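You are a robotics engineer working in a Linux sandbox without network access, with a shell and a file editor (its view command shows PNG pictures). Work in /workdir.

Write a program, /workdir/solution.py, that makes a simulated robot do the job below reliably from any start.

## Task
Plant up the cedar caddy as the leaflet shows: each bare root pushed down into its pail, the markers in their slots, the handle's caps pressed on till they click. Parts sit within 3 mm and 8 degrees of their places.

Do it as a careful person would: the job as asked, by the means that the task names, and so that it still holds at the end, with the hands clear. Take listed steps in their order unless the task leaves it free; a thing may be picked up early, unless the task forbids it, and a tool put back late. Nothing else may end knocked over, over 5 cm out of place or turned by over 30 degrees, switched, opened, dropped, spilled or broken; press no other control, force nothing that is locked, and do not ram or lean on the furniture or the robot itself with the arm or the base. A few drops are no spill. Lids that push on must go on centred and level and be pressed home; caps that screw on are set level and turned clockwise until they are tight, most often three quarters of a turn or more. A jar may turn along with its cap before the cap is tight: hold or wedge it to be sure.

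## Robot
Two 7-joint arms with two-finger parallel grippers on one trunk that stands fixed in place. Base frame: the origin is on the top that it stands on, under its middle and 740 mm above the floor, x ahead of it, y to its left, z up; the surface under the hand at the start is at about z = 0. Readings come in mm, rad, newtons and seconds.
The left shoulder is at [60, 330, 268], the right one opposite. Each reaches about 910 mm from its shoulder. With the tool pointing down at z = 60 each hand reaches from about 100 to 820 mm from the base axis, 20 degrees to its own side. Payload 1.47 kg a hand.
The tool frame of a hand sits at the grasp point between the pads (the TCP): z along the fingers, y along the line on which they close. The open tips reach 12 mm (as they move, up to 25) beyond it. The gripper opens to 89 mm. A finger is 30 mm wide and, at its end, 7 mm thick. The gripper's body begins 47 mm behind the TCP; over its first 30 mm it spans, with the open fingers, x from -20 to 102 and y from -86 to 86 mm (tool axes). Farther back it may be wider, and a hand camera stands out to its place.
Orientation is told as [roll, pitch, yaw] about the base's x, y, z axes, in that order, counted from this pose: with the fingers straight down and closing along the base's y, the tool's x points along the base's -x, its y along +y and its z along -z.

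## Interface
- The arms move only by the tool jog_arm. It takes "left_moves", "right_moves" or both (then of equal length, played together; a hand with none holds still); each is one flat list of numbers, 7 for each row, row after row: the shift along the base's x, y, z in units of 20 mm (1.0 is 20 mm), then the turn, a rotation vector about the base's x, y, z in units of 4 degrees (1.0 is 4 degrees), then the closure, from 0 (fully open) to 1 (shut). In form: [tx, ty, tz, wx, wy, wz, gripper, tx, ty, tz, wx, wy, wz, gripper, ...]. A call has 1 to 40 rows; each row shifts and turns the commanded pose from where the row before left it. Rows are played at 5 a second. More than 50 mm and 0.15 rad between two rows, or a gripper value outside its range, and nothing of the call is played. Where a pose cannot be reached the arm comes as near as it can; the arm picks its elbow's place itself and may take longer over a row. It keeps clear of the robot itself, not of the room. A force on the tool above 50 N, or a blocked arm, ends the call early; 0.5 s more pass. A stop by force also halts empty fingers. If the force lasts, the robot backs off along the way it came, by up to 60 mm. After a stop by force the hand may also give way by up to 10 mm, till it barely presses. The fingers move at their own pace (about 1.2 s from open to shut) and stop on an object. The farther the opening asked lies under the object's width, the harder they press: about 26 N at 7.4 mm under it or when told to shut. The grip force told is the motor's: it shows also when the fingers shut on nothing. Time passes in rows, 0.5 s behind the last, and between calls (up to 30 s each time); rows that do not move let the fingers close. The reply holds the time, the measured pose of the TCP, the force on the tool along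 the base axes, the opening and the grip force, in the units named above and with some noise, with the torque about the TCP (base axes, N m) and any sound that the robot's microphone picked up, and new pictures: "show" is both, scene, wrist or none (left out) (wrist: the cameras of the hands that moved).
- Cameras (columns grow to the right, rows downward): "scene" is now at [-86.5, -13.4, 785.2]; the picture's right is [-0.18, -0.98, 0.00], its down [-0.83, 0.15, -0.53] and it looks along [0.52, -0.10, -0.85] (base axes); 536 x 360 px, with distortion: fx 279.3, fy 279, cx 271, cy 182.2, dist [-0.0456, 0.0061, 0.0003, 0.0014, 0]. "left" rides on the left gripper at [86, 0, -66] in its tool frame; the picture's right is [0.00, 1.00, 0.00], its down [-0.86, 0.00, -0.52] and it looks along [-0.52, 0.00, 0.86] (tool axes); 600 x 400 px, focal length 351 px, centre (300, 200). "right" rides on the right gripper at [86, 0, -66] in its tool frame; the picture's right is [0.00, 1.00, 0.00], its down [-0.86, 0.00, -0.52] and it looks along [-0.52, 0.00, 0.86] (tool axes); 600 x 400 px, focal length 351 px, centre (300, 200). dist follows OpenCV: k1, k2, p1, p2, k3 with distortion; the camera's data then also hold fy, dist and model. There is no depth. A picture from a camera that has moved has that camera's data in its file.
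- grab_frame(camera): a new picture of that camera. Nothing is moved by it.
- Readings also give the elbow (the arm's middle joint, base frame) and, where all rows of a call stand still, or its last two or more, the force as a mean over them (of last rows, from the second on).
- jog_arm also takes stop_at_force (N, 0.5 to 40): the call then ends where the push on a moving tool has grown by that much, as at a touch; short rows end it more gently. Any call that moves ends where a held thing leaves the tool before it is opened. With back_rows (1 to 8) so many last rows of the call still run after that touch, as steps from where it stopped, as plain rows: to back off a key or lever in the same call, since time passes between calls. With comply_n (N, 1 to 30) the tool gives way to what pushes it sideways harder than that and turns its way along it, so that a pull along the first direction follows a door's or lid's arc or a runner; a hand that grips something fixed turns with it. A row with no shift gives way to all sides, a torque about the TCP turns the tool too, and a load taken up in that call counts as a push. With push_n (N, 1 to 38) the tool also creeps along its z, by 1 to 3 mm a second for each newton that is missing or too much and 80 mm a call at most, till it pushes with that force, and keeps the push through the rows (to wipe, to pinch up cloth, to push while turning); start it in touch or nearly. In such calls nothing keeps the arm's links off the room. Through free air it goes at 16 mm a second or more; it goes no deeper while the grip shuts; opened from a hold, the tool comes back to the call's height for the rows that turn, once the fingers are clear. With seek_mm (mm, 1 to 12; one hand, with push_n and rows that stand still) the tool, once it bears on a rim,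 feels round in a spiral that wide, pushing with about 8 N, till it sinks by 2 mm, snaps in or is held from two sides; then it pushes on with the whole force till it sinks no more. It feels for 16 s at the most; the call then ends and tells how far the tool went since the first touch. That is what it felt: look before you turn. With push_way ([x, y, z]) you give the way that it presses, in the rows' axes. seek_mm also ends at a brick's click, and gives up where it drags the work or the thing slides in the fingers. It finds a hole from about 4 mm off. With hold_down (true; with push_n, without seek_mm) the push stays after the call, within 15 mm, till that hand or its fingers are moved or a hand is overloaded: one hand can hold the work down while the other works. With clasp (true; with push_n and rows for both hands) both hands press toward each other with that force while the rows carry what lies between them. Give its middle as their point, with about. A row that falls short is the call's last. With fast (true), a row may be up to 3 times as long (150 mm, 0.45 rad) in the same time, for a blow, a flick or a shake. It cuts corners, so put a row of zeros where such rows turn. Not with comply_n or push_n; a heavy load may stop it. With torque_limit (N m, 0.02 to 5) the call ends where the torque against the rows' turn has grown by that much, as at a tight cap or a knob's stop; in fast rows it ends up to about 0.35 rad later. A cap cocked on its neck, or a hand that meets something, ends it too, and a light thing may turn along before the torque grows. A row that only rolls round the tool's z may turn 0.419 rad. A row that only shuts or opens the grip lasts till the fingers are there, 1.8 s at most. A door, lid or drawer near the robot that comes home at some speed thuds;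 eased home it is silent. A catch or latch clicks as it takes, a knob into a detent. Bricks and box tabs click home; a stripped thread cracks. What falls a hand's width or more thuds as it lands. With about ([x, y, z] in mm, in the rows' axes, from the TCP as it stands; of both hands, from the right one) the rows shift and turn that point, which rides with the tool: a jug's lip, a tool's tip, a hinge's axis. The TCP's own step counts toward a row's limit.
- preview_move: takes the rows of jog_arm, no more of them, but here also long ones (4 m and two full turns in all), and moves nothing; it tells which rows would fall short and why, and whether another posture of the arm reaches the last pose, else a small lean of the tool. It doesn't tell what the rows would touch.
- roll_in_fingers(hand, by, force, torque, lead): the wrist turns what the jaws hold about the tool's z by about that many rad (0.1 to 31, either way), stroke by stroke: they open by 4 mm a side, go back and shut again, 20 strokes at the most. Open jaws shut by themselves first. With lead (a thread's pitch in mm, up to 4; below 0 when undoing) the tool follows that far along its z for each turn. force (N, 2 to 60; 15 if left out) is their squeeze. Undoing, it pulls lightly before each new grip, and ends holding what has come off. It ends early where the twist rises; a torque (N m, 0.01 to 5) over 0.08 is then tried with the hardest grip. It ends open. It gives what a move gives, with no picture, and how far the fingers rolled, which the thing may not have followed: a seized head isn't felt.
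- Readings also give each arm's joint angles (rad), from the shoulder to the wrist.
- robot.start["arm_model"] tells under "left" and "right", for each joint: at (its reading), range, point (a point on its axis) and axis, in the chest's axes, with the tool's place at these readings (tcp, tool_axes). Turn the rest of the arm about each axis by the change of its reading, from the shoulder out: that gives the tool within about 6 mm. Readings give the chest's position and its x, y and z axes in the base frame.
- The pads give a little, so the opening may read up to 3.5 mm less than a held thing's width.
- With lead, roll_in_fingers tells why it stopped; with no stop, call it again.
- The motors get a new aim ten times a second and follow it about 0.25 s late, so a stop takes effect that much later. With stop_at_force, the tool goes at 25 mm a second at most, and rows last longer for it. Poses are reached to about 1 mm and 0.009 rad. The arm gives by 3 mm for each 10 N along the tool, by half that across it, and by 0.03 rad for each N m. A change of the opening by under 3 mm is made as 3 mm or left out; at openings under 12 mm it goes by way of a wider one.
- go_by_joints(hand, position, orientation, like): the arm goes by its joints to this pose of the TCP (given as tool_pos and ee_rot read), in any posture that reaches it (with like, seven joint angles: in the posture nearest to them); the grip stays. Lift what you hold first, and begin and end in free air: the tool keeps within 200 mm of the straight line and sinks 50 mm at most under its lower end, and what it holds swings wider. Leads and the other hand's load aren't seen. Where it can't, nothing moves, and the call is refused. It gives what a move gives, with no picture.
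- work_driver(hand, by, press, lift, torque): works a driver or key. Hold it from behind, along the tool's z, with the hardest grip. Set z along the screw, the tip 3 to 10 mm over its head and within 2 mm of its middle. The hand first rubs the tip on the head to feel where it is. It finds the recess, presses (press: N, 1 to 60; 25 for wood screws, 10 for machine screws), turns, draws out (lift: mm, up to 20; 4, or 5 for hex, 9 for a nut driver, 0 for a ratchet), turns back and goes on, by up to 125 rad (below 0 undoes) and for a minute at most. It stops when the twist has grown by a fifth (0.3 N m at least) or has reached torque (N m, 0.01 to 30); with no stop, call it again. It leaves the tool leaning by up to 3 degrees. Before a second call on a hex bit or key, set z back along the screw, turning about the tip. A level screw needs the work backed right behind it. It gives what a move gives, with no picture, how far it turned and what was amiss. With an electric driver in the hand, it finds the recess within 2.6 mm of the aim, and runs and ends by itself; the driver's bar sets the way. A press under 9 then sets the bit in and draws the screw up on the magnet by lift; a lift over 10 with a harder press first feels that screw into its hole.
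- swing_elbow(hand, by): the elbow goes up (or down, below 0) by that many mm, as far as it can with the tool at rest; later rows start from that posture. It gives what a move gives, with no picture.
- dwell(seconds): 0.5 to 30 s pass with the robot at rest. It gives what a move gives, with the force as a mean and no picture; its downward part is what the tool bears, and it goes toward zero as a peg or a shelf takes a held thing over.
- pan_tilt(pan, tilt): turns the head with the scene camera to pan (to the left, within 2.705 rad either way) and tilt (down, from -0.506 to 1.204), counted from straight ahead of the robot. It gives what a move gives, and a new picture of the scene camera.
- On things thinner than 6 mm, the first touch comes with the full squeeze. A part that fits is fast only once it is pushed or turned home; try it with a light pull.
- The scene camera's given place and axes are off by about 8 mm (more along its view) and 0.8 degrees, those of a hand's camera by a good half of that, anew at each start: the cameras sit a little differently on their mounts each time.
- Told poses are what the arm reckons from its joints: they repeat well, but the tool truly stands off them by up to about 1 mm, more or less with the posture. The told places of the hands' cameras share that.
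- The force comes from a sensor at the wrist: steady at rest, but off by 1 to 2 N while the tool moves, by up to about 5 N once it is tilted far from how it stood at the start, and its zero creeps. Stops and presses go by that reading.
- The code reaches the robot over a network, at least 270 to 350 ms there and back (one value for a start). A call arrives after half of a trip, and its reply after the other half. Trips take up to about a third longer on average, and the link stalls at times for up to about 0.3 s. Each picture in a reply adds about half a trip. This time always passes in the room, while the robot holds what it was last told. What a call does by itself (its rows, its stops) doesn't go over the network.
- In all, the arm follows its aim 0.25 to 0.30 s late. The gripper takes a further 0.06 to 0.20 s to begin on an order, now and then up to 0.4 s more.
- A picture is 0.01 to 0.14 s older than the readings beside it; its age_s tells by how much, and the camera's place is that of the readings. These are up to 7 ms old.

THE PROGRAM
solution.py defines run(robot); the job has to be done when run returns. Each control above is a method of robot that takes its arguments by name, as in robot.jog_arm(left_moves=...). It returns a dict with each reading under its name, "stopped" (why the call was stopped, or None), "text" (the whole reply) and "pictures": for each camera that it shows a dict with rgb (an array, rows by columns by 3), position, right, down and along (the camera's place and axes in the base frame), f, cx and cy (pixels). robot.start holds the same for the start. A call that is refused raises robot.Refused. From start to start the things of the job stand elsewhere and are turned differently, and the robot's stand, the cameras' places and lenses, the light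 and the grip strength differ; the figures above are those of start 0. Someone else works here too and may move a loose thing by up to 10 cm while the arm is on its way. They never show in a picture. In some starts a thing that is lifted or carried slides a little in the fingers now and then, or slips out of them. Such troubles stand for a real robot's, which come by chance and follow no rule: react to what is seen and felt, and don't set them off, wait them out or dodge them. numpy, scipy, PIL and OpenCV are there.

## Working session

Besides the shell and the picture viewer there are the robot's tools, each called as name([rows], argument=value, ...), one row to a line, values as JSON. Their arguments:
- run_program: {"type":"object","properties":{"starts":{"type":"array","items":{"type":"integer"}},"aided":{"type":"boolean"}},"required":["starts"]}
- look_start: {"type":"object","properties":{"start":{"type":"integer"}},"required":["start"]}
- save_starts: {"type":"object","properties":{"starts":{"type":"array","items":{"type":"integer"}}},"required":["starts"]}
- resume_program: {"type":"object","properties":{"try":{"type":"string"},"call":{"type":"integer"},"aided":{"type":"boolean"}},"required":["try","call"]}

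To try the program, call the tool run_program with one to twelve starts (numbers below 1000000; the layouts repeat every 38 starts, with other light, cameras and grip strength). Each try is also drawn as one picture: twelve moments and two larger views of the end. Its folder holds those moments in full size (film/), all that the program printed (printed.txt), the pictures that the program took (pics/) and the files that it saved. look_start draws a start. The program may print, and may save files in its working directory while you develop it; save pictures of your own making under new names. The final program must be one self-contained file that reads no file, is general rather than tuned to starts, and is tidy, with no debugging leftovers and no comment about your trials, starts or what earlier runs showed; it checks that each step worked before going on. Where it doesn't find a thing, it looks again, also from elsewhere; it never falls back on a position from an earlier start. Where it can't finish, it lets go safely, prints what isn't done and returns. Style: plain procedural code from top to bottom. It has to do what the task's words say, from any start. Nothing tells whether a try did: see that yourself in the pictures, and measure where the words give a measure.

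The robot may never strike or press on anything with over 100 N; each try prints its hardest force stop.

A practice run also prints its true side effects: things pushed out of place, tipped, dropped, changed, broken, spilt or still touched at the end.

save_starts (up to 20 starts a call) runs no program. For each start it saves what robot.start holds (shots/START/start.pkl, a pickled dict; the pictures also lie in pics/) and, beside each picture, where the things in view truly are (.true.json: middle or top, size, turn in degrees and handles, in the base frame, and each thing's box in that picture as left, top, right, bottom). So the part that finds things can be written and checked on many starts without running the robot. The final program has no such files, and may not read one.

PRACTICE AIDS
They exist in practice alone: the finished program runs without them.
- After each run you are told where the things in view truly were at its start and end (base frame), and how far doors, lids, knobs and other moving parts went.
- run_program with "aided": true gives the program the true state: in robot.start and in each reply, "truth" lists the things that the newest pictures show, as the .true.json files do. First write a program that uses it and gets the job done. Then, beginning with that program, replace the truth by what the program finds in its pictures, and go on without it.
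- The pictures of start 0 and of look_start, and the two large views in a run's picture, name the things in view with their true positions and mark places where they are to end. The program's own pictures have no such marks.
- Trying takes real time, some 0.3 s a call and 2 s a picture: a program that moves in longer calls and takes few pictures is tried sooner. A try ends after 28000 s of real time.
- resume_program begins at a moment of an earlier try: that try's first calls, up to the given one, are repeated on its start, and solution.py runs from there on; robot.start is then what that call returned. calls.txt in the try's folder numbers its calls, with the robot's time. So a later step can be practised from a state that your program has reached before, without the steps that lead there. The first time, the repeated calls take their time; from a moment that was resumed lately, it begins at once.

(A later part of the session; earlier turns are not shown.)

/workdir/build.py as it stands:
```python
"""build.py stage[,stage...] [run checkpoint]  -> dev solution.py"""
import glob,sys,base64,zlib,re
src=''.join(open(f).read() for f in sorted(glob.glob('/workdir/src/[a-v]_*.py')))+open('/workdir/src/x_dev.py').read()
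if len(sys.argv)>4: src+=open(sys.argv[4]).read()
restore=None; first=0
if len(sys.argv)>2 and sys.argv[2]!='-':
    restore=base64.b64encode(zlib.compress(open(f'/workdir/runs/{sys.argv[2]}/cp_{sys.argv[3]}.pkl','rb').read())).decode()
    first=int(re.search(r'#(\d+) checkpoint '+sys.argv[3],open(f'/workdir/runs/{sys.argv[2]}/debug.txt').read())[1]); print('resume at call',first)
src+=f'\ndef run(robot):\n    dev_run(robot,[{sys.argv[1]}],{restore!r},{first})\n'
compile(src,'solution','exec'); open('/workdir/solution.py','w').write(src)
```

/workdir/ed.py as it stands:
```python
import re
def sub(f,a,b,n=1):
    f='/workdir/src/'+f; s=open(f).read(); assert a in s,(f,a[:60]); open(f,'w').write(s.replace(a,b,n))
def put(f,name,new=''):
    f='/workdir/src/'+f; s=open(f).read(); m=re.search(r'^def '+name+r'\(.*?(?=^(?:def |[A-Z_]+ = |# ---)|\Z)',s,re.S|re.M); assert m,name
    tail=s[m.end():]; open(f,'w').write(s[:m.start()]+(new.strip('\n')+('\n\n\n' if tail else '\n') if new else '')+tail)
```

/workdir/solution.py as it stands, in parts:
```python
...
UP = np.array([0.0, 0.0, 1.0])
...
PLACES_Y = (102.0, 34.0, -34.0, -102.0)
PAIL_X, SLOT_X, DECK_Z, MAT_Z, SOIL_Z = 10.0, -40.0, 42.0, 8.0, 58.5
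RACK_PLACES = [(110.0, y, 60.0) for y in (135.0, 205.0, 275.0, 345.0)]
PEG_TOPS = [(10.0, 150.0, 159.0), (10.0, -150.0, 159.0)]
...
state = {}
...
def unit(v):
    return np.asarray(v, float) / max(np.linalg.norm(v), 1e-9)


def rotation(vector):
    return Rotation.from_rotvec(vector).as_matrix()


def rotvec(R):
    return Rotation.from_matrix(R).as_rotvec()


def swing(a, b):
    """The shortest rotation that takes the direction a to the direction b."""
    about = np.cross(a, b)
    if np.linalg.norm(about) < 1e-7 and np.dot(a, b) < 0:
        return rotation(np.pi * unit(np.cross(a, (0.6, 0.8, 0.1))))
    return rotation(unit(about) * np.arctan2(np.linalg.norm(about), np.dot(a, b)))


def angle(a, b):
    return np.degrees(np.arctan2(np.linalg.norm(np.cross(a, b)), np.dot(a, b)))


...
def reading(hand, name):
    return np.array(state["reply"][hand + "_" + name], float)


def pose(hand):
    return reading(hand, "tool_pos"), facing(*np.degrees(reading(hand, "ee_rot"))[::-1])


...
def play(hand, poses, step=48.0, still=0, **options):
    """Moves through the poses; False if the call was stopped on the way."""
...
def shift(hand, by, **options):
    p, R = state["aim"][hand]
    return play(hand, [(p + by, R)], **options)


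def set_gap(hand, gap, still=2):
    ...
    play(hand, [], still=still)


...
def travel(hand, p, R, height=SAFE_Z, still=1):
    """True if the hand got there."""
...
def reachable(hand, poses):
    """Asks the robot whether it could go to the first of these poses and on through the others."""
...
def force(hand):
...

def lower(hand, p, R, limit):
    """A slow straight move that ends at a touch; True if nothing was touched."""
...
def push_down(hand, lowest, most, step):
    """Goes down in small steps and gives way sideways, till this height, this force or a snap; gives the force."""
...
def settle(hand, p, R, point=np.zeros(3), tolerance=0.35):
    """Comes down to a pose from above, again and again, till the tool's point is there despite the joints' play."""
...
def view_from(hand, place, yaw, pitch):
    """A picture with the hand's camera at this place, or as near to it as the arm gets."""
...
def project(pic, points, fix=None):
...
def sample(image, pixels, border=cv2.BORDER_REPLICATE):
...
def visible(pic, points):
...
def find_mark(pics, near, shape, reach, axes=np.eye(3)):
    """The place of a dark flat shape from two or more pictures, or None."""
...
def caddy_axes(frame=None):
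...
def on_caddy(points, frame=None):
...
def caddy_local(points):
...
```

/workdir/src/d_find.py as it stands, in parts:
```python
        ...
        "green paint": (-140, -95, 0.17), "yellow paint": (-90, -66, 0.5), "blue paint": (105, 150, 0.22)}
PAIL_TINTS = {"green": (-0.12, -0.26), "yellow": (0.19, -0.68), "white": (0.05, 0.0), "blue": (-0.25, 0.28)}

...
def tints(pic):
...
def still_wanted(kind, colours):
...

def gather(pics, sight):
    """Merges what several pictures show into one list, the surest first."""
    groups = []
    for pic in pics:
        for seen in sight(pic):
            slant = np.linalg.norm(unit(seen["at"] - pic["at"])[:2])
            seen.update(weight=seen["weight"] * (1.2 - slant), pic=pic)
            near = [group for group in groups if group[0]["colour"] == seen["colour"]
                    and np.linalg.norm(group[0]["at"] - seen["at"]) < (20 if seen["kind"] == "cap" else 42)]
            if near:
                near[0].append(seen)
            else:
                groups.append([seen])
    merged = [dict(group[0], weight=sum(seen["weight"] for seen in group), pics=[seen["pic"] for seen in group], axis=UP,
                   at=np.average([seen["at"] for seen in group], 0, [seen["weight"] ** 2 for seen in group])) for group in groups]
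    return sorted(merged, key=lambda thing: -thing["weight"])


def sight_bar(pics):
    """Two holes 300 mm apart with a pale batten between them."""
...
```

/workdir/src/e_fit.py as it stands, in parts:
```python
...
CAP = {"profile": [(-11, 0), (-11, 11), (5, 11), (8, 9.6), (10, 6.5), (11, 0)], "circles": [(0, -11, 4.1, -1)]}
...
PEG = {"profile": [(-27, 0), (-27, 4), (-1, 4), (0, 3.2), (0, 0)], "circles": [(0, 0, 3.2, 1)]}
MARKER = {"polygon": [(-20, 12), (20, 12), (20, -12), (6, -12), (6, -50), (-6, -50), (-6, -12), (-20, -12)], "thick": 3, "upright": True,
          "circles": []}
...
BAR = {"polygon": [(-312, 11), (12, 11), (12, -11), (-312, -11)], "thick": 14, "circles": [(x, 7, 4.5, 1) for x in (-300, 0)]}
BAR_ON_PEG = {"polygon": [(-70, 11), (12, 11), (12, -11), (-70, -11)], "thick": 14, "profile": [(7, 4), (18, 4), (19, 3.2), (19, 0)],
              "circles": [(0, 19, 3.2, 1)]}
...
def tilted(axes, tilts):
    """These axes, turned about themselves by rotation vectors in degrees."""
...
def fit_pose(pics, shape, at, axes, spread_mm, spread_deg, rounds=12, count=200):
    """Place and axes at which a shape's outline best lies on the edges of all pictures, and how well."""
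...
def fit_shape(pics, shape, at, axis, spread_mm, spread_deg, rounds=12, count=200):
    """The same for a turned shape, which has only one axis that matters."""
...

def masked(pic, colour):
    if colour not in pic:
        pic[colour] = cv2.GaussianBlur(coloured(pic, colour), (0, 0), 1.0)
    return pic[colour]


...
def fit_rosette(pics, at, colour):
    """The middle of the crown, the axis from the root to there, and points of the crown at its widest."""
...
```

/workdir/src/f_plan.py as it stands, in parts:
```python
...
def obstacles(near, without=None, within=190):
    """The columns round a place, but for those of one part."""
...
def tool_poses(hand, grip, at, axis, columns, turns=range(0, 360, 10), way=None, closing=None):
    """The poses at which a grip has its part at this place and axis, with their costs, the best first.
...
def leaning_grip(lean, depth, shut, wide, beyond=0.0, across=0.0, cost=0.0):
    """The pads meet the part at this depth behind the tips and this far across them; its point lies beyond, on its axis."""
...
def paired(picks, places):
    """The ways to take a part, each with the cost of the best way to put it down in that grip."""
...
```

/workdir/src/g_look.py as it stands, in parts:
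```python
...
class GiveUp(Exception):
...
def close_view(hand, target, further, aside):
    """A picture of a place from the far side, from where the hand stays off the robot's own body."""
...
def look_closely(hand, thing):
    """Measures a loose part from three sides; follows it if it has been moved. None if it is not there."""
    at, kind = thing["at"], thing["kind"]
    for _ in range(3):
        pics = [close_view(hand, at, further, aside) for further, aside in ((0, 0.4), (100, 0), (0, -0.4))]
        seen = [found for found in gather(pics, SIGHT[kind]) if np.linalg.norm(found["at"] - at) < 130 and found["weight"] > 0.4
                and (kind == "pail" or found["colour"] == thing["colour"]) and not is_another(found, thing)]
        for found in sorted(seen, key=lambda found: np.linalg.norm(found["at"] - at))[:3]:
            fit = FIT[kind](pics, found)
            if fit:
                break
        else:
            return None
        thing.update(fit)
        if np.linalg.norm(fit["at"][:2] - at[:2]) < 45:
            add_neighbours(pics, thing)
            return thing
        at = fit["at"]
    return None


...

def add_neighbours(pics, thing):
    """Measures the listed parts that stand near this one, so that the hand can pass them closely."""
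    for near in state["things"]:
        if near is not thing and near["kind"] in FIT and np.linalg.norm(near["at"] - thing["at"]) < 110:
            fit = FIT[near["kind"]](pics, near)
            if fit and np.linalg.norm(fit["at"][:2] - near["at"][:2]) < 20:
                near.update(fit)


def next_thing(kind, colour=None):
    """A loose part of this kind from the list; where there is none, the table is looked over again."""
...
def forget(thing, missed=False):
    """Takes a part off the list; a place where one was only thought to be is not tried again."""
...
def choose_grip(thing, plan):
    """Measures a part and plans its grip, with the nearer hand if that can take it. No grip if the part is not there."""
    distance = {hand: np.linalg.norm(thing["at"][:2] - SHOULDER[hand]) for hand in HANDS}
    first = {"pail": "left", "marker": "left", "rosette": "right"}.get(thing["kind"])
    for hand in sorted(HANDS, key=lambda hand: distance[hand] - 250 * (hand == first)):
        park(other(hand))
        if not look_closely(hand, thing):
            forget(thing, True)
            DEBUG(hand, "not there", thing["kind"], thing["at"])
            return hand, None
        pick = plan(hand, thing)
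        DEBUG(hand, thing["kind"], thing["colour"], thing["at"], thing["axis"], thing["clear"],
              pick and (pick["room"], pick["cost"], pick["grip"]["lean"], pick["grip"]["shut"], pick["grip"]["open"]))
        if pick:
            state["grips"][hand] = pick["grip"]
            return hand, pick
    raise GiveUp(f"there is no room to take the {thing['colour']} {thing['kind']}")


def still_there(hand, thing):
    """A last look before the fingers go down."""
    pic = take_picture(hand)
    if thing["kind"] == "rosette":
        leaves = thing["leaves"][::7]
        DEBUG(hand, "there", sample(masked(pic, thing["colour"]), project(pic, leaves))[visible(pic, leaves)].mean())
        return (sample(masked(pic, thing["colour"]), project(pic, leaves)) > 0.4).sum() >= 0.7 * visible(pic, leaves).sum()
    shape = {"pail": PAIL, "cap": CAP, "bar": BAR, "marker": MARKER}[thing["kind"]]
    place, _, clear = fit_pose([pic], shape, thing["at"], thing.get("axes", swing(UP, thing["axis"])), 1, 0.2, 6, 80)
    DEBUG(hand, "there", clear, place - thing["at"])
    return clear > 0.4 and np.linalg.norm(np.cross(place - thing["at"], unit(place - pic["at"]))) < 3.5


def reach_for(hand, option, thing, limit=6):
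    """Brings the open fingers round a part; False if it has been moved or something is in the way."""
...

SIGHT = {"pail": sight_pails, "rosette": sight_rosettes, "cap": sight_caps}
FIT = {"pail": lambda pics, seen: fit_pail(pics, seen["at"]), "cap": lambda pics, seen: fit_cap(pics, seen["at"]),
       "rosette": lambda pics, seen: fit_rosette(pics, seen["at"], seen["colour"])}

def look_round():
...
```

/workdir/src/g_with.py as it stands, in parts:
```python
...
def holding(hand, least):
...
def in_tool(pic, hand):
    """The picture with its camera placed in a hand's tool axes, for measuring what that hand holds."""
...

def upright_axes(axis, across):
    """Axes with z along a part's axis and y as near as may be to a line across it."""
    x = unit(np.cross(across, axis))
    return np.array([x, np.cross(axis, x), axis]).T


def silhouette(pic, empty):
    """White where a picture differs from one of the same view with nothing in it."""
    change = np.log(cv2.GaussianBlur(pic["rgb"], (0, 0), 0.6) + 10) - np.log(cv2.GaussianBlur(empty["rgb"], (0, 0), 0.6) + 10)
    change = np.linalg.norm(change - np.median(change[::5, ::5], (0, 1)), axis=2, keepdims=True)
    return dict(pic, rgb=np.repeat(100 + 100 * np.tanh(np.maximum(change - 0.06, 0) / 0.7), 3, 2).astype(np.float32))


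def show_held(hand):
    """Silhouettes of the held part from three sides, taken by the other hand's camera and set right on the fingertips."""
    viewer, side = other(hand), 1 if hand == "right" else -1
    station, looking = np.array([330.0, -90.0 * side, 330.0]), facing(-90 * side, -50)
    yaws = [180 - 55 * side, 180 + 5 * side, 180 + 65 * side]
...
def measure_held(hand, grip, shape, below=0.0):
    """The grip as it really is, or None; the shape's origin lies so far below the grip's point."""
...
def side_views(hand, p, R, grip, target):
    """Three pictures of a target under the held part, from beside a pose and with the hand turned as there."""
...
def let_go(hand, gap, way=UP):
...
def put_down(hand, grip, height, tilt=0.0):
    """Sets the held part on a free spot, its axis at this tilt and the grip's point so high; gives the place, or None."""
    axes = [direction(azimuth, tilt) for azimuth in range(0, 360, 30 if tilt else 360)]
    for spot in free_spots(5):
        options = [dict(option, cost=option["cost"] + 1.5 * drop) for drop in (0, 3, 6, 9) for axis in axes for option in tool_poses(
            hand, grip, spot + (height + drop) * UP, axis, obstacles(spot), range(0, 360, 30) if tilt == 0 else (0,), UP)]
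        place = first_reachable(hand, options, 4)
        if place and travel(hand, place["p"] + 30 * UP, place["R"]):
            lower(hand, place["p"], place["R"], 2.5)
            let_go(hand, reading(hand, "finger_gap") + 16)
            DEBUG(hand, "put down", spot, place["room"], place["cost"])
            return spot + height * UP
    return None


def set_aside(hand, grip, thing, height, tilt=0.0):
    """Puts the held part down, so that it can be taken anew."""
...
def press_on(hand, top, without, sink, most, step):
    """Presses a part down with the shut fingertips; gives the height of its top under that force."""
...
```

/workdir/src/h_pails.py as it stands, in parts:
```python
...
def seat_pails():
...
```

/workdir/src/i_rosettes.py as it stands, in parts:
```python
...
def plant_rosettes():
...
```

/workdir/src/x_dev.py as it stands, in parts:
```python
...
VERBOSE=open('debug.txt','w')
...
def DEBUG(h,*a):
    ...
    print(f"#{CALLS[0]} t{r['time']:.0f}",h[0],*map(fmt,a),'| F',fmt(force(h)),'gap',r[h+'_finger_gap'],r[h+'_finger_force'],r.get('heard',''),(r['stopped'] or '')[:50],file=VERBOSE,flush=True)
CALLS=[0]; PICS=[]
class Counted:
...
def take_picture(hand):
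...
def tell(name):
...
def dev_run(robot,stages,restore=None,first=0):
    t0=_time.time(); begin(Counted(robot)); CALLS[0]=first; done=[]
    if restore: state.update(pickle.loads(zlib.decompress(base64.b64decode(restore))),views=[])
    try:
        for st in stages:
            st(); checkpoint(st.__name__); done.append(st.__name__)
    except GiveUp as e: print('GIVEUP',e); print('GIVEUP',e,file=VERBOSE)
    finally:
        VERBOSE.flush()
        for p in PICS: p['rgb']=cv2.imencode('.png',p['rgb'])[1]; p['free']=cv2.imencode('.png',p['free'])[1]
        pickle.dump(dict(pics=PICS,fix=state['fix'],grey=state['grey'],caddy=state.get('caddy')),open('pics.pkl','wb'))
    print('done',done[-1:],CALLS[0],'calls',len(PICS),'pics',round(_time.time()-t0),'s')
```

View /workdir/pics/a.png

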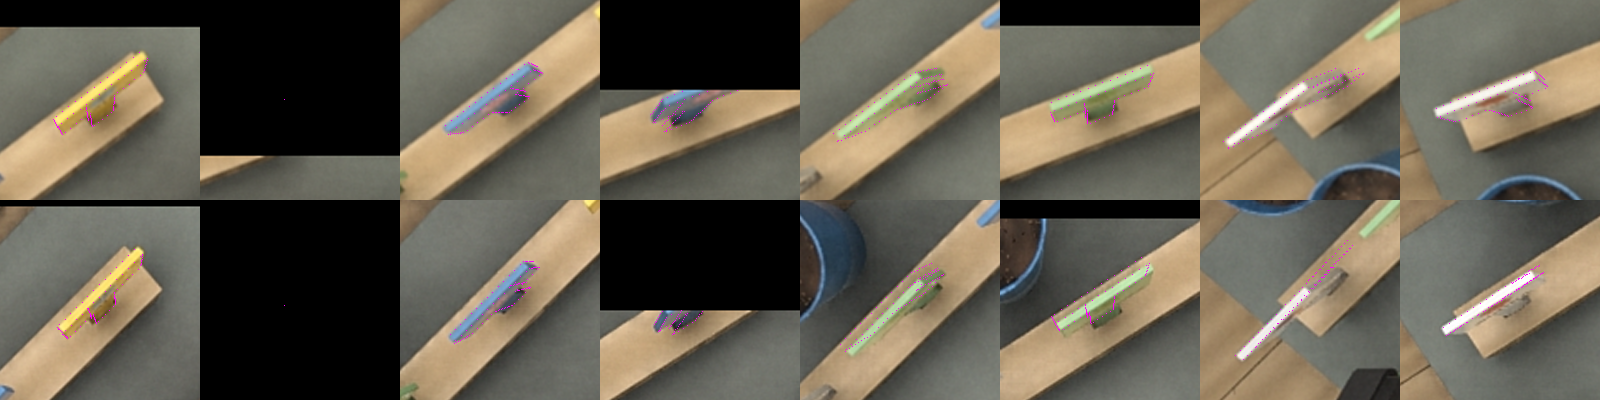

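```bash
cd /workdir && cat > src/j_markers.py <<'E'


# ---------------------------------------------------------------- step 3: the markers

def slot_place(colour):
    return on_caddy((SLOT_X, PLACES_Y[MARKERS.index(colour)], DECK_Z))


def plan_marker(hand, marker):
    """A grip from above on the two faces of the head."""
    grip, options = leaning_grip(0, 5, 3, 20), []
    for side in (1, -1):
        held = dict(grip, side=side * np.sign(marker["axes"][:, 1] @ caddy_axes()[:, 0]))
        options += paired(tool_poses(hand, held, marker["at"], marker["axis"], obstacles(marker["at"], marker), (0,), UP, side * marker["axes"][:, 1]),
                          slot_poses(hand, held, marker["colour"], marker))
    return first_reachable(hand, options)


def slot_poses(hand, grip, colour, without=None):
    slot = slot_place(colour)
    return tool_poses(hand, grip, slot + 25 * UP, UP, obstacles(slot, without), (0,), UP, grip["side"] * caddy_axes()[:, 0])


def insert_marker(hand, grip, colour):
    """Feeds the stem into its slot; False if it missed."""
    place = first_reachable(hand, slot_poses(hand, grip, colour))
    if not place:
        return False
    slot, R = slot_place(colour), place["R"]
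    found = find_mark(side_views(hand, place["p"] + 20 * UP, R, grip, slot), slot, (2.0, 6.0), 7, caddy_axes())
    DEBUG(hand, "slot", found is not None and found - slot, place["room"])
    if not holding(hand, 1):
        return False
    p = place["p"] + (0 if found is None else (found - slot) * (1, 1, 0))
    settle(hand, p + 30 * UP, R, grip["point"] - 50 * grip["axis"], 0.5)
    short = seek(hand, p[2], 20, 12)
    DEBUG(hand, "marker in", short, pose(hand)[0] - p)
    if short < 4:
        let_go(hand, 14)
        return True
    play(hand, [(pose(hand)[0] + 45 * UP, R)], step=10)
    return False


def is_slotted(hand, colour):
    place = slot_place(colour) + 25 * UP
    pics = [view_from(hand, place + (-70, aside, 220), 180, 31) for aside in (-60, 60)]
    at, axes, clear = fit_pose(pics, MARKER, place, upright_axes(UP, caddy_axes()[:, 0]), 2, 2)
    DEBUG(hand, "slotted", at - place, axes[:, 2], clear, tell(colour + " marker"))
    return clear > 0.45 and np.linalg.norm(at - place) < 5


def set_markers():
    for _ in range(14):
        if not still_wanted("marker", MARKERS):
            return
        marker = next_thing("marker")
        hand, pick = choose_grip(marker, plan_marker)
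        if not pick or not reach_for(hand, pick, marker, 4):
            continue
        set_gap(hand, 0, still=5)
        play(hand, [(pose(hand)[0] + up * UP, pick["R"]) for up in (8, 20, 70)], step=12)
        grip, colour, inserted = pick["grip"], marker["colour"], False
        for attempt in range(3):
            if attempt or DEV_MEASURE:
                grip = state["grips"][hand] = measure_held(hand, grip, MARKER) or grip
            inserted = holding(hand, 1) and insert_marker(hand, grip, colour)
            if inserted or not holding(hand, 1):
                break
        if inserted and is_slotted(hand, colour):
            forget(marker)
            state["placed"].append(dict(marker, at=slot_place(colour) + 25 * UP, axis=UP))
        elif not inserted and holding(hand, 1):
            raise GiveUp(f"the {colour} marker does not go into its slot")
    raise GiveUp("the markers could not all be set")
E
cat > src/k_bar.py <<'E'


# ---------------------------------------------------------------- step 4: the handle bar

BAR_Z = 140.0


def bar_axes(outward, up):
    return upright_axes(up, np.cross(up, outward))


def measure_bar(hand, bar):
    """Finds both holes closely and then how the bar is rolled; follows it if it has been moved. False if it is not there."""
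    for _ in range(3):
        pics = [close_view(hand, end, further, aside) for end in bar["ends"] for further, aside in ((0, 0.3), (70, -0.3))]
        ends = [find_mark(pics, end, (4.5,), 18) for end in bar["ends"]]
        if all(end is not None for end in ends) and abs(np.linalg.norm(ends[0] - ends[1]) - 300) < 5:
            outward = unit(ends[0] - ends[1])
            level = unit(np.cross(np.cross(outward, UP), outward))
            ups = [rotation(np.radians(roll) * outward) @ level for roll in (0, 18, -18)]
            _, axes, clear = max((fit_pose(pics, BAR, ends[0] - 7 * up, bar_axes(outward, up), 0.5, np.array([6, 0.15, 0.15]), 8, 80) for up in ups),
                                 key=lambda fit: fit[2])
            bar.update(ends=np.array(ends), at=np.mean(ends, 0), axis=axes[:, 2], clear=clear)
            add_neighbours(pics, bar, 200)
            return True
        seen = sight_bar(pics)
        if not seen:
            break
        bar.update(seen)
    return False


def peg_places(side):
    """The tops of both pegs, first the one at that side."""
    return on_caddy(PEG_TOPS[::side])


def plan_bar(hand, bar):
    """A grip near one end, with the hand's camera over the hole there."""
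    options = []
    for end, far in (bar["ends"], bar["ends"][::-1]):
        axes = bar_axes(unit(end - far), bar["axis"])
        side = 1 if axes[:, 0] @ caddy_axes()[:, 1] > 0 else -1
        pegs = peg_places(side)
        for along, depth, wide in [(along, depth, wide) for along in (60, 75, 100, 130) for depth in (3.5, 1) for wide in (40, 32)]:
            grip = dict(leaning_grip(0, depth, 22, wide, across=along, cost=(along - 60) / 8 + (3.5 - depth) + (40 - wide) / 4),
                        side=side, rest={"kind": "bar", "at": end - 7 * axes[:, 2], "axes": axes})
            options += paired(tool_poses(hand, grip, grip["rest"]["at"], bar["axis"], obstacles(end - along * axes[:, 0], bar), (0,), None, -axes[:, 1]),
                              tool_poses(hand, grip, pegs[0] - 19 * UP, UP, obstacles(pegs[0], bar), (0,), UP, np.cross(pegs[0] - pegs[1], UP)))
    return first_reachable(hand, options, alike=25)


def bar_in_hand(hand, at, axes):
    """The nearer hole's middle and the bar's axes, in the tool's axes."""
    play(hand, [], still=2)
    pics = [in_tool(take_picture(hand), hand)]
    fits = [fit_pose(pics, BAR, at, tilted(axes, (0, pitch, 0)), np.array([2.5 * (at[0] < 80), 0.4, 1.5]), np.array([0, 2, 0.3])) for pitch in (0, 6, -6)]
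    fit = max(fits, key=lambda fit: fit[2])
    DEBUG(hand, "bar in hand", fit[0], np.degrees(rotvec(axes.T @ fit[1])), [fit[2] for fit in fits])
    return fit[:2] if fit[2] > 0.4 else (at, axes)


def bar_pose(held, ends):
    """The tool's pose that has the middles of both holes at these places."""
    outward = unit(ends[0] - ends[1])
    R = bar_axes(outward, unit(np.cross(np.cross(outward, UP), outward))) @ held[1].T
    return ends[0] - R @ held[0], R


def sink_bar(hand, held, ends, lowest, most):
    """Lowers the ends step by step to these heights while each gives way to its peg; False if one stays blocked."""
    def loads():
        p, R = pose(hand)
        return force(hand), reading(hand, "ft_torque") - np.cross(R @ held[0] / 1000, force(hand))

    play(hand, [bar_pose(held, ends)], step=8, still=3)
    zero, waited = loads(), 0
    while waited < 5 and holding(hand, 15):
        total, moment = np.subtract(loads(), zero)
        far = np.cross(unit(ends[0] - ends[1]), moment) / 0.3
        load = np.array([total - far, far])
        high, free = ends[:, 2] > lowest, load[:, 2] < most
        if not high.any() and free.all():
            return True
        ends[:, :2] += np.clip(load[:, :2] * [[0.3], [1.0]], -0.6, 0.6)
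        ends[:, 2] -= high * free * (1.0 if free.all() or lowest[0] > BAR_Z + 10 else 0.0)
        waited = 0 if (high & free).any() and (free.all() or lowest[0] > BAR_Z + 10) else waited + 1
        play(hand, [bar_pose(held, ends)], still=3)
    DEBUG(hand, " blocked", ends[:, 2], load)
    return False


def thread_bar(hand, grip, held):
    """Puts the nearer hole on its peg, then the farther one, and lets the bar down; False if it would not go."""
    pegs = peg_places(grip["side"])
    p, R = bar_pose(held, pegs + 7 * UP)
    pics = side_views(hand, p + (held[0][0] - 45) * R[:, 0], R, grip, pegs[0])
    top, _, clear = fit_shape(pics[:2], PEG, pegs[0], UP, 2, 0.01)
    DEBUG(hand, "peg", top - pegs[0], clear)
    above = pegs + (top - pegs[0]) * (clear > 0.4) * (1, 1, 0) + [[0, 0, 11], [0, 0, 20]]
    along, across = unit(pegs[0] - pegs[1]), caddy_axes()[:, 0]
    for x, y in ((0, 0), (2.3, 0), (-2.3, 0), (0, 2.3), (0, -2.3), (2.3, 2.3), (-2.3, -2.3), (2.3, -2.3), (-2.3, 2.3)):
        ends = above + x * across + y * along
        settle(hand, *bar_pose(held, ends), held[0], 0.5)
        ends += state["aim"][hand][0] - bar_pose(held, ends)[0]
        if sink_bar(hand, held, ends, pegs[:, 2] + (1, 12), (2.5, 0.6)):
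            break
        shift(hand, 8 * UP, step=4)
    else:
        return False
    DEBUG(hand, "near end in", x, y, ends - pegs)
    start = ends.copy()
    for x in (0, 2.5, -2.5, 5, -5, 7.5, -7.5):
        ends = start + np.outer((0, x), across)
        if sink_bar(hand, held, ends, pegs[:, 2] + (1, -1), (2.5, 0.6)):
            break
        play(hand, [bar_pose(held, np.c_[ends[:, :2], start[:, 2]])], still=1)
    else:
        return False
    DEBUG(hand, "far end in", x, ends - pegs)
    sink_bar(hand, held, ends, np.full(2, BAR_Z - 3), (5.0, 0.9))
    DEBUG(hand, "bar down", ends - pegs, pose(hand)[0] + pose(hand)[1] @ held[0] - pegs[0])
    return (pose(hand)[0] + pose(hand)[1] @ held[0])[2] < BAR_Z + 6


def bar_heights(hand):
    """How far each end of the bar lies above its seat; None where it is not on its peg."""
    heights = []
    for side in (1, -1):
        peg, far = peg_places(side)
        pics = [view_from(hand, peg + (further, aside - 20 * side, 170), 180, 22) for further, aside in ((-30, 50), (70, -50))]
        fits = [fit_pose(pics, BAR_ON_PEG, peg * (1, 1, 0) + z * UP, bar_axes(unit(peg - far), UP), 1.5, 0.5) for z in (BAR_Z, BAR_Z + 5)]
        at, _, clear = max(fits, key=lambda fit: fit[2])
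        DEBUG(hand, "bar end", at - peg, clear, tell("handle bar"))
        heights.append(at[2] - BAR_Z if clear > 0.45 and np.linalg.norm(at[:2] - peg[:2]) < 6 else None)
    return heights


def fit_handle():
    for _ in range(6):
        bar = next_thing("bar")
        hand, pick = choose_grip(bar, plan_bar)
        if not pick or not reach_for(hand, pick, pick["grip"]["rest"], 4):
            continue
        set_gap(hand, 0, still=6)
        play(hand, [(pose(hand)[0] + up * UP, pick["R"]) for up in (5, 20, 80)], step=12)
        grip, down = pick["grip"], False
        held = grip["point"], np.diag([1.0, -1.0, -1.0])
        for _ in range(3):
            if down or not travel(hand, *bar_pose(held, peg_places(grip["side"]) + 60 * UP)) or not holding(hand, 15):
                break
            held = bar_in_hand(hand, *held)
            down = thread_bar(hand, grip, held) and angle(bar_in_hand(hand, *held)[1][:, 0], held[1][:, 0]) < 2.5
            if not down:
                state["aim"][hand] = pose(hand)
                shift(hand, 45 * UP, step=5)
        if down:
            let_go(hand, 40)
            if all(height is not None and height < 6 for height in bar_heights(hand)):
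                forget(bar)
                state["placed"].append(dict(bar, at=on_caddy((PAIL_X, 0, BAR_Z)), ends=peg_places(1) - 12 * UP, axis=UP))
                return
        elif holding(hand, 15):
            break
    raise GiveUp("the handle bar does not go on its pegs")
E
cat > src/l_caps.py <<'E'


# ---------------------------------------------------------------- step 5: the caps

def plan_cap(hand, cap):
    """A standing cap is taken from above where the arm can; else, and where it lies, with the corner of the pads."""
    tilt, columns, options = angle(cap["axis"], UP), obstacles(cap["at"], cap), []
    turns = range(0, 360, 15) if abs(cap["axis"][2]) > 0.8 else (0, 10, -10, 20, -20)
    if tilt < 40:
        for lean in (0, 12, -12):
            for wide in (40, 31):
                grip = leaning_grip(lean, 7.5 - 0.25 * abs(lean), 22, wide, cost=abs(lean) / 6 + (40 - wide) / 4)
                options += tool_poses(hand, grip, cap["at"], cap["axis"], columns, turns)
    for lean in (25, 38, 50) if tilt < 40 else (tilt - 45, tilt - 35, tilt - 53):
        for side, depth, across, wide in [(side, *hold, wide) for side in (1, -1) for hold in ((6.4, 9.6), (5, 6)) for wide in (38, 30)]:
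            toward = side if tilt < 40 else -side
            grip = leaning_grip(side * lean, depth, 22, wide, 2, toward * across, 12 * (tilt < 40) + (38 - wide) / 4)
            options += tool_poses(hand, grip, cap["at"], cap["axis"], columns, turns)
    return first_reachable(hand, options, 20)


def set_cap(hand, grip, side):
    """Feeds the held cap onto a peg till it holds there; False if it missed."""
    peg, far = peg_places(side)
    place = first_reachable(hand, tool_poses(hand, grip, peg + 2 * UP, UP, obstacles(peg), way=UP))
    if not place:
        return False
    p, R = place["p"] - 2 * UP, place["R"]
    pics = side_views(hand, p + 10 * UP, R, grip, peg)
    at, _, clear = fit_pose(pics, BAR_ON_PEG, peg - 19 * UP, bar_axes(unit(peg - far), UP), 2, 0.3)
    DEBUG(hand, "peg", at + 19 * UP - peg, clear, place["room"])
    if not holding(hand, 15):
        return False
    state["pegs"][side] = peg = peg + (at - peg) * (1, 1, 0) * (clear > 0.4)
    p = peg - R @ grip["point"]
    settle(hand, p + 16 * UP, R, grip["point"] - 11 * grip["axis"], 0.5)
    short = seek(hand, p[2], 7, 8)
    DEBUG(hand, "cap on", short, pose(hand)[0] - p, state["heard"][-20:])
    if short < 7:
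        let_go(hand, 36)
        return True
    play(hand, [(pose(hand)[0] + 40 * UP, R)], step=10)
    return False


def cap_height(hand, side):
    """How far the cap stands above its seat on a peg; None if there is none."""
    peg = state["pegs"][side]
    pics = [view_from(hand, peg + (further, aside, 170), 180, 22) for further, aside in ((-20, 70), (70, -70))]
    at, _, clear = fit_shape(pics, CAP, peg + 2 * UP, UP, 2.5, 0.01)
    DEBUG(hand, "cap height", at - peg, clear, tell("wooden cap"))
    return at[2] - peg[2] if clear > 0.5 and np.linalg.norm(at[:2] - peg[:2]) < 6 else None


def press_caps():
    state["pegs"], bare = {}, [1, -1]
    for _ in range(12):
        if not bare:
            return
        cap = next_thing("cap")
        hand, pick = choose_grip(cap, plan_cap)
        if not pick or not reach_for(hand, pick, cap, 4):
            continue
        set_gap(hand, 0, still=6)
        play(hand, [(pose(hand)[0] + far * pick["back"], pick["R"]) for far in (5, 20, 70)], step=15)
        grip, heard, on = pick["grip"], len(state["heard"]), False
        side = max(bare) if hand == "left" else min(bare)
        for attempt in range(3):
            if attempt:
                grip = state["grips"][hand] = measure_held(hand, grip, CAP) or grip
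            if on or not holding(hand, 15) or angle(grip["axis"], -UP) > 20:
                break
            on = set_cap(hand, grip, side)
            if on:
                break
        if on:
            for _ in range(3):
                if "snap" not in state["heard"][heard:]:
                    press_on(hand, state["pegs"][side] + 11 * UP, None, 9, 42, 1.0)
            height = cap_height(hand, side)
            if height is not None and height > 3 and "snap" not in state["heard"][heard:]:
                raise GiveUp("a cap does not click home")
            if height is not None:
                forget(cap)
                bare.remove(side)
                state["placed"].append(dict(cap, at=state["pegs"][side], axis=UP))
        elif holding(hand, 15):
            left = max(angle(grip["axis"], -UP) - 50, 0)
            tilt = left if left < 26 else 90
            set_aside(hand, grip, cap, 11 * (np.cos(np.radians(tilt)) + np.sin(np.radians(tilt))), tilt)
    raise GiveUp("the caps could not both be pressed on")
E
python - <<'E'
from ed import *
put('g_with.py','seek','''
def seek(hand, seat_z, inside, push):
    """Comes down on an opening and feels its way in; gives how far above its seat the hand has stayed."""
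    p, R = state["aim"][hand]
    lower(hand, p * (1, 1, 0) + (seat_z - 2) * UP, R, 3)
    DEBUG(hand, " touch", pose(hand)[0][2] - seat_z)
    if pose(hand)[0][2] > seat_z + inside:
        play(hand, [], still=4, push_n=push, seek_mm=4, push_way=[0.0, 0.0, -1.0])
        DEBUG(hand, " sought", pose(hand)[0][2] - seat_z)
    else:
        push_down(hand, seat_z - 3, push, 1.0)
    return pose(hand)[0][2] - seat_z
''')
put('f_plan.py','first_reachable','''
def first_reachable(hand, options, tries=12, alike=1000):
    """The cheapest of the options that the arm can go to; those like a failed one are passed over."""
    failed = []
    for option in sorted(options, key=lambda option: option["cost"]):
        p, R = option["p"], option["R"]
        if len(failed) < tries and all(np.linalg.norm(rotvec(R @ Q.T)) > 0.3 or np.linalg.norm(p - q) > alike for q, Q in failed):
            if reachable(hand, [(p + 60 * option["back"], R), (p, R)]):
                return option
            failed.append((p, R))
    return None
''')
f='g_look.py'
sub(f,'def add_neighbours(pics, thing):','def add_neighbours(pics, thing, within=110):')
sub(f,'''near["kind"] in FIT and np.linalg.norm(near["at"] - thing["at"]) < 110''','''near["kind"] in ("pail", "rosette", "cap") and np.linalg.norm(near["at"] - thing["at"]) < within''')
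sub(f,'''        if not look_closely(hand, thing):
            forget(thing, True)''','''        if not (measure_bar if thing["kind"] == "bar" else look_closely)(hand, thing):
            forget(thing, True)''')
sub(f,'''        pics = [close_view(hand, at, further, aside) for further, aside in ((0, 0.4), (100, 0), (0, -0.4))]''',
'''        places = ((110, 0.35), (150, 0), (110, -0.35)) if kind == "marker" else ((0, 0.4), (100, 0), (0, -0.4))
        pics = [close_view(hand, at, further, aside) for further, aside in places]''')
sub(f,'(kind == "pail" or found["colour"] == thing["colour"])','found["colour"] in (None, thing["colour"])')
sub(f,'''place, _, clear = fit_pose([pic], shape, thing["at"], thing.get("axes", swing(UP, thing["axis"])), 1, 0.2, 6, 80)''',
'''place, _, clear = fit_pose([pic], shape, thing["at"], thing["axes"] if "axes" in thing else swing(UP, thing["axis"]), 1, 0.2, 6, 80)''')
sub(f,'''SIGHT = {"pail": sight_pails, "rosette": sight_rosettes, "cap": sight_caps}''','''SIGHT = {"pail": sight_pails, "rosette": sight_rosettes, "cap": sight_caps, "marker": sight_markers}''')
sub(f,'''       "rosette": lambda pics, seen: fit_rosette(pics, seen["at"], seen["colour"])}''','''       "rosette": lambda pics, seen: fit_rosette(pics, seen["at"], seen["colour"]), "marker": lambda pics, seen: fit_marker(pics, seen["at"])}''')
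sub('d_find.py','def gather(','''def sight_markers(pic):
    places = [at for at in on_caddy(RACK_PLACES) if visible(pic, at).all()]
    return [{"kind": "marker", "colour": None, "at": at, "weight": 0.5} for at in places]


def gather(''')
sub('d_find.py','''PAIL_TINTS =''','''MARKER_TINTS = {"green": (-0.13, -0.27), "yellow": (0.2, -0.75), "white": (0.05, 0.0), "blue": (-0.4, 0.32)}
PAIL_TINTS =''')
sub('e_fit.py','def masked(','''def upright_axes(axis, across):
    """Axes with z along a part's axis and y as near as may be to a line across it."""
    x = unit(np.cross(across, axis))
    return np.array([x, np.cross(axis, x), axis]).T


def fit_marker(pics, at):
    """The middle of the head, the marker's axes, and its colour beside the print."""
    at, axes, clear = fit_pose(pics, MARKER, at, upright_axes(UP, caddy_axes()[:, 0]), 2, 2)
    face = at + np.array([(x, 0, z) for x in (-17, -13, 13, 17) for z in (0, 3, 6, 9)]) @ axes.T
    seen = np.median(np.concatenate([sample(tints(pic), project(pic, face)) for pic in pics]), 0)
    colour = min(MARKER_TINTS, key=lambda name: np.linalg.norm(seen - MARKER_TINTS[name]))
    DEBUG("left", " marker fit", caddy_local(at), axes[:, 2], clear, seen)
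    return {"kind": "marker", "colour": colour, "at": at, "axis": axes[:, 2], "axes": axes, "clear": clear} if clear > 0.5 else None


def masked(''')
put('g_with.py','upright_axes')
sub('x_dev.py','CALLS=[0]','DEV_MEASURE=False\nCALLS=[0]')
sub('x_dev.py',"    except GiveUp as e:","    except Exception as e:\n        if not isinstance(e,GiveUp):\n            import traceback; traceback.print_exc(); traceback.print_exc(file=VERBOSE)\n        print('GIVEUP',e); print('GIVEUP',e,file=VERBOSE)\n    except GiveUp as e:")
E
python -m pyflakes --version 2>/dev/null; cat > x1.py <<'E'

def no_pails():
    state['things']=[t for t in state['things']]
def m1():
    global DEV_MEASURE; DEV_MEASURE=True
E
python build.py look_round,seat_pails,plant_rosettes,m1,set_markers,fit_handle,press_caps - - x1.py; cp solution.py /tmp/full.py
```

```text
(no output)
```

```bash
cd /workdir
python - <<'E'
import pickle
k={s:round(pickle.load(open(f'shots/{s}/start.pkl','rb'))['left_tool_pos'][0]+pickle.load(open(f'shots/{s}/start.pkl','rb'))['right_tool_pos'][1]) for s in (0,2,24,8,35,3)}
print(k)
open('x1.py','w').write(f'''
def m1():
    global DEV_MEASURE; DEV_MEASURE=True
def first_half():
    s=state['robot'].start; state['late']=min(abs(s['left_tool_pos'][0]+s['right_tool_pos'][1]-v) for v in {[k[0],k[2],k[24]]})<1.5
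    look_round()
def pails():
    if not state['late']: seat_pails()
def rosettes():
    if not state['late']: plant_rosettes()
''')
E
python build.py first_half,pails,rosettes,m1,set_markers,fit_handle,press_caps - - x1.py
```

```text
{0: 125, 2: 140, 24: 122, 8: 6, 35: 118, 3: 146}
```

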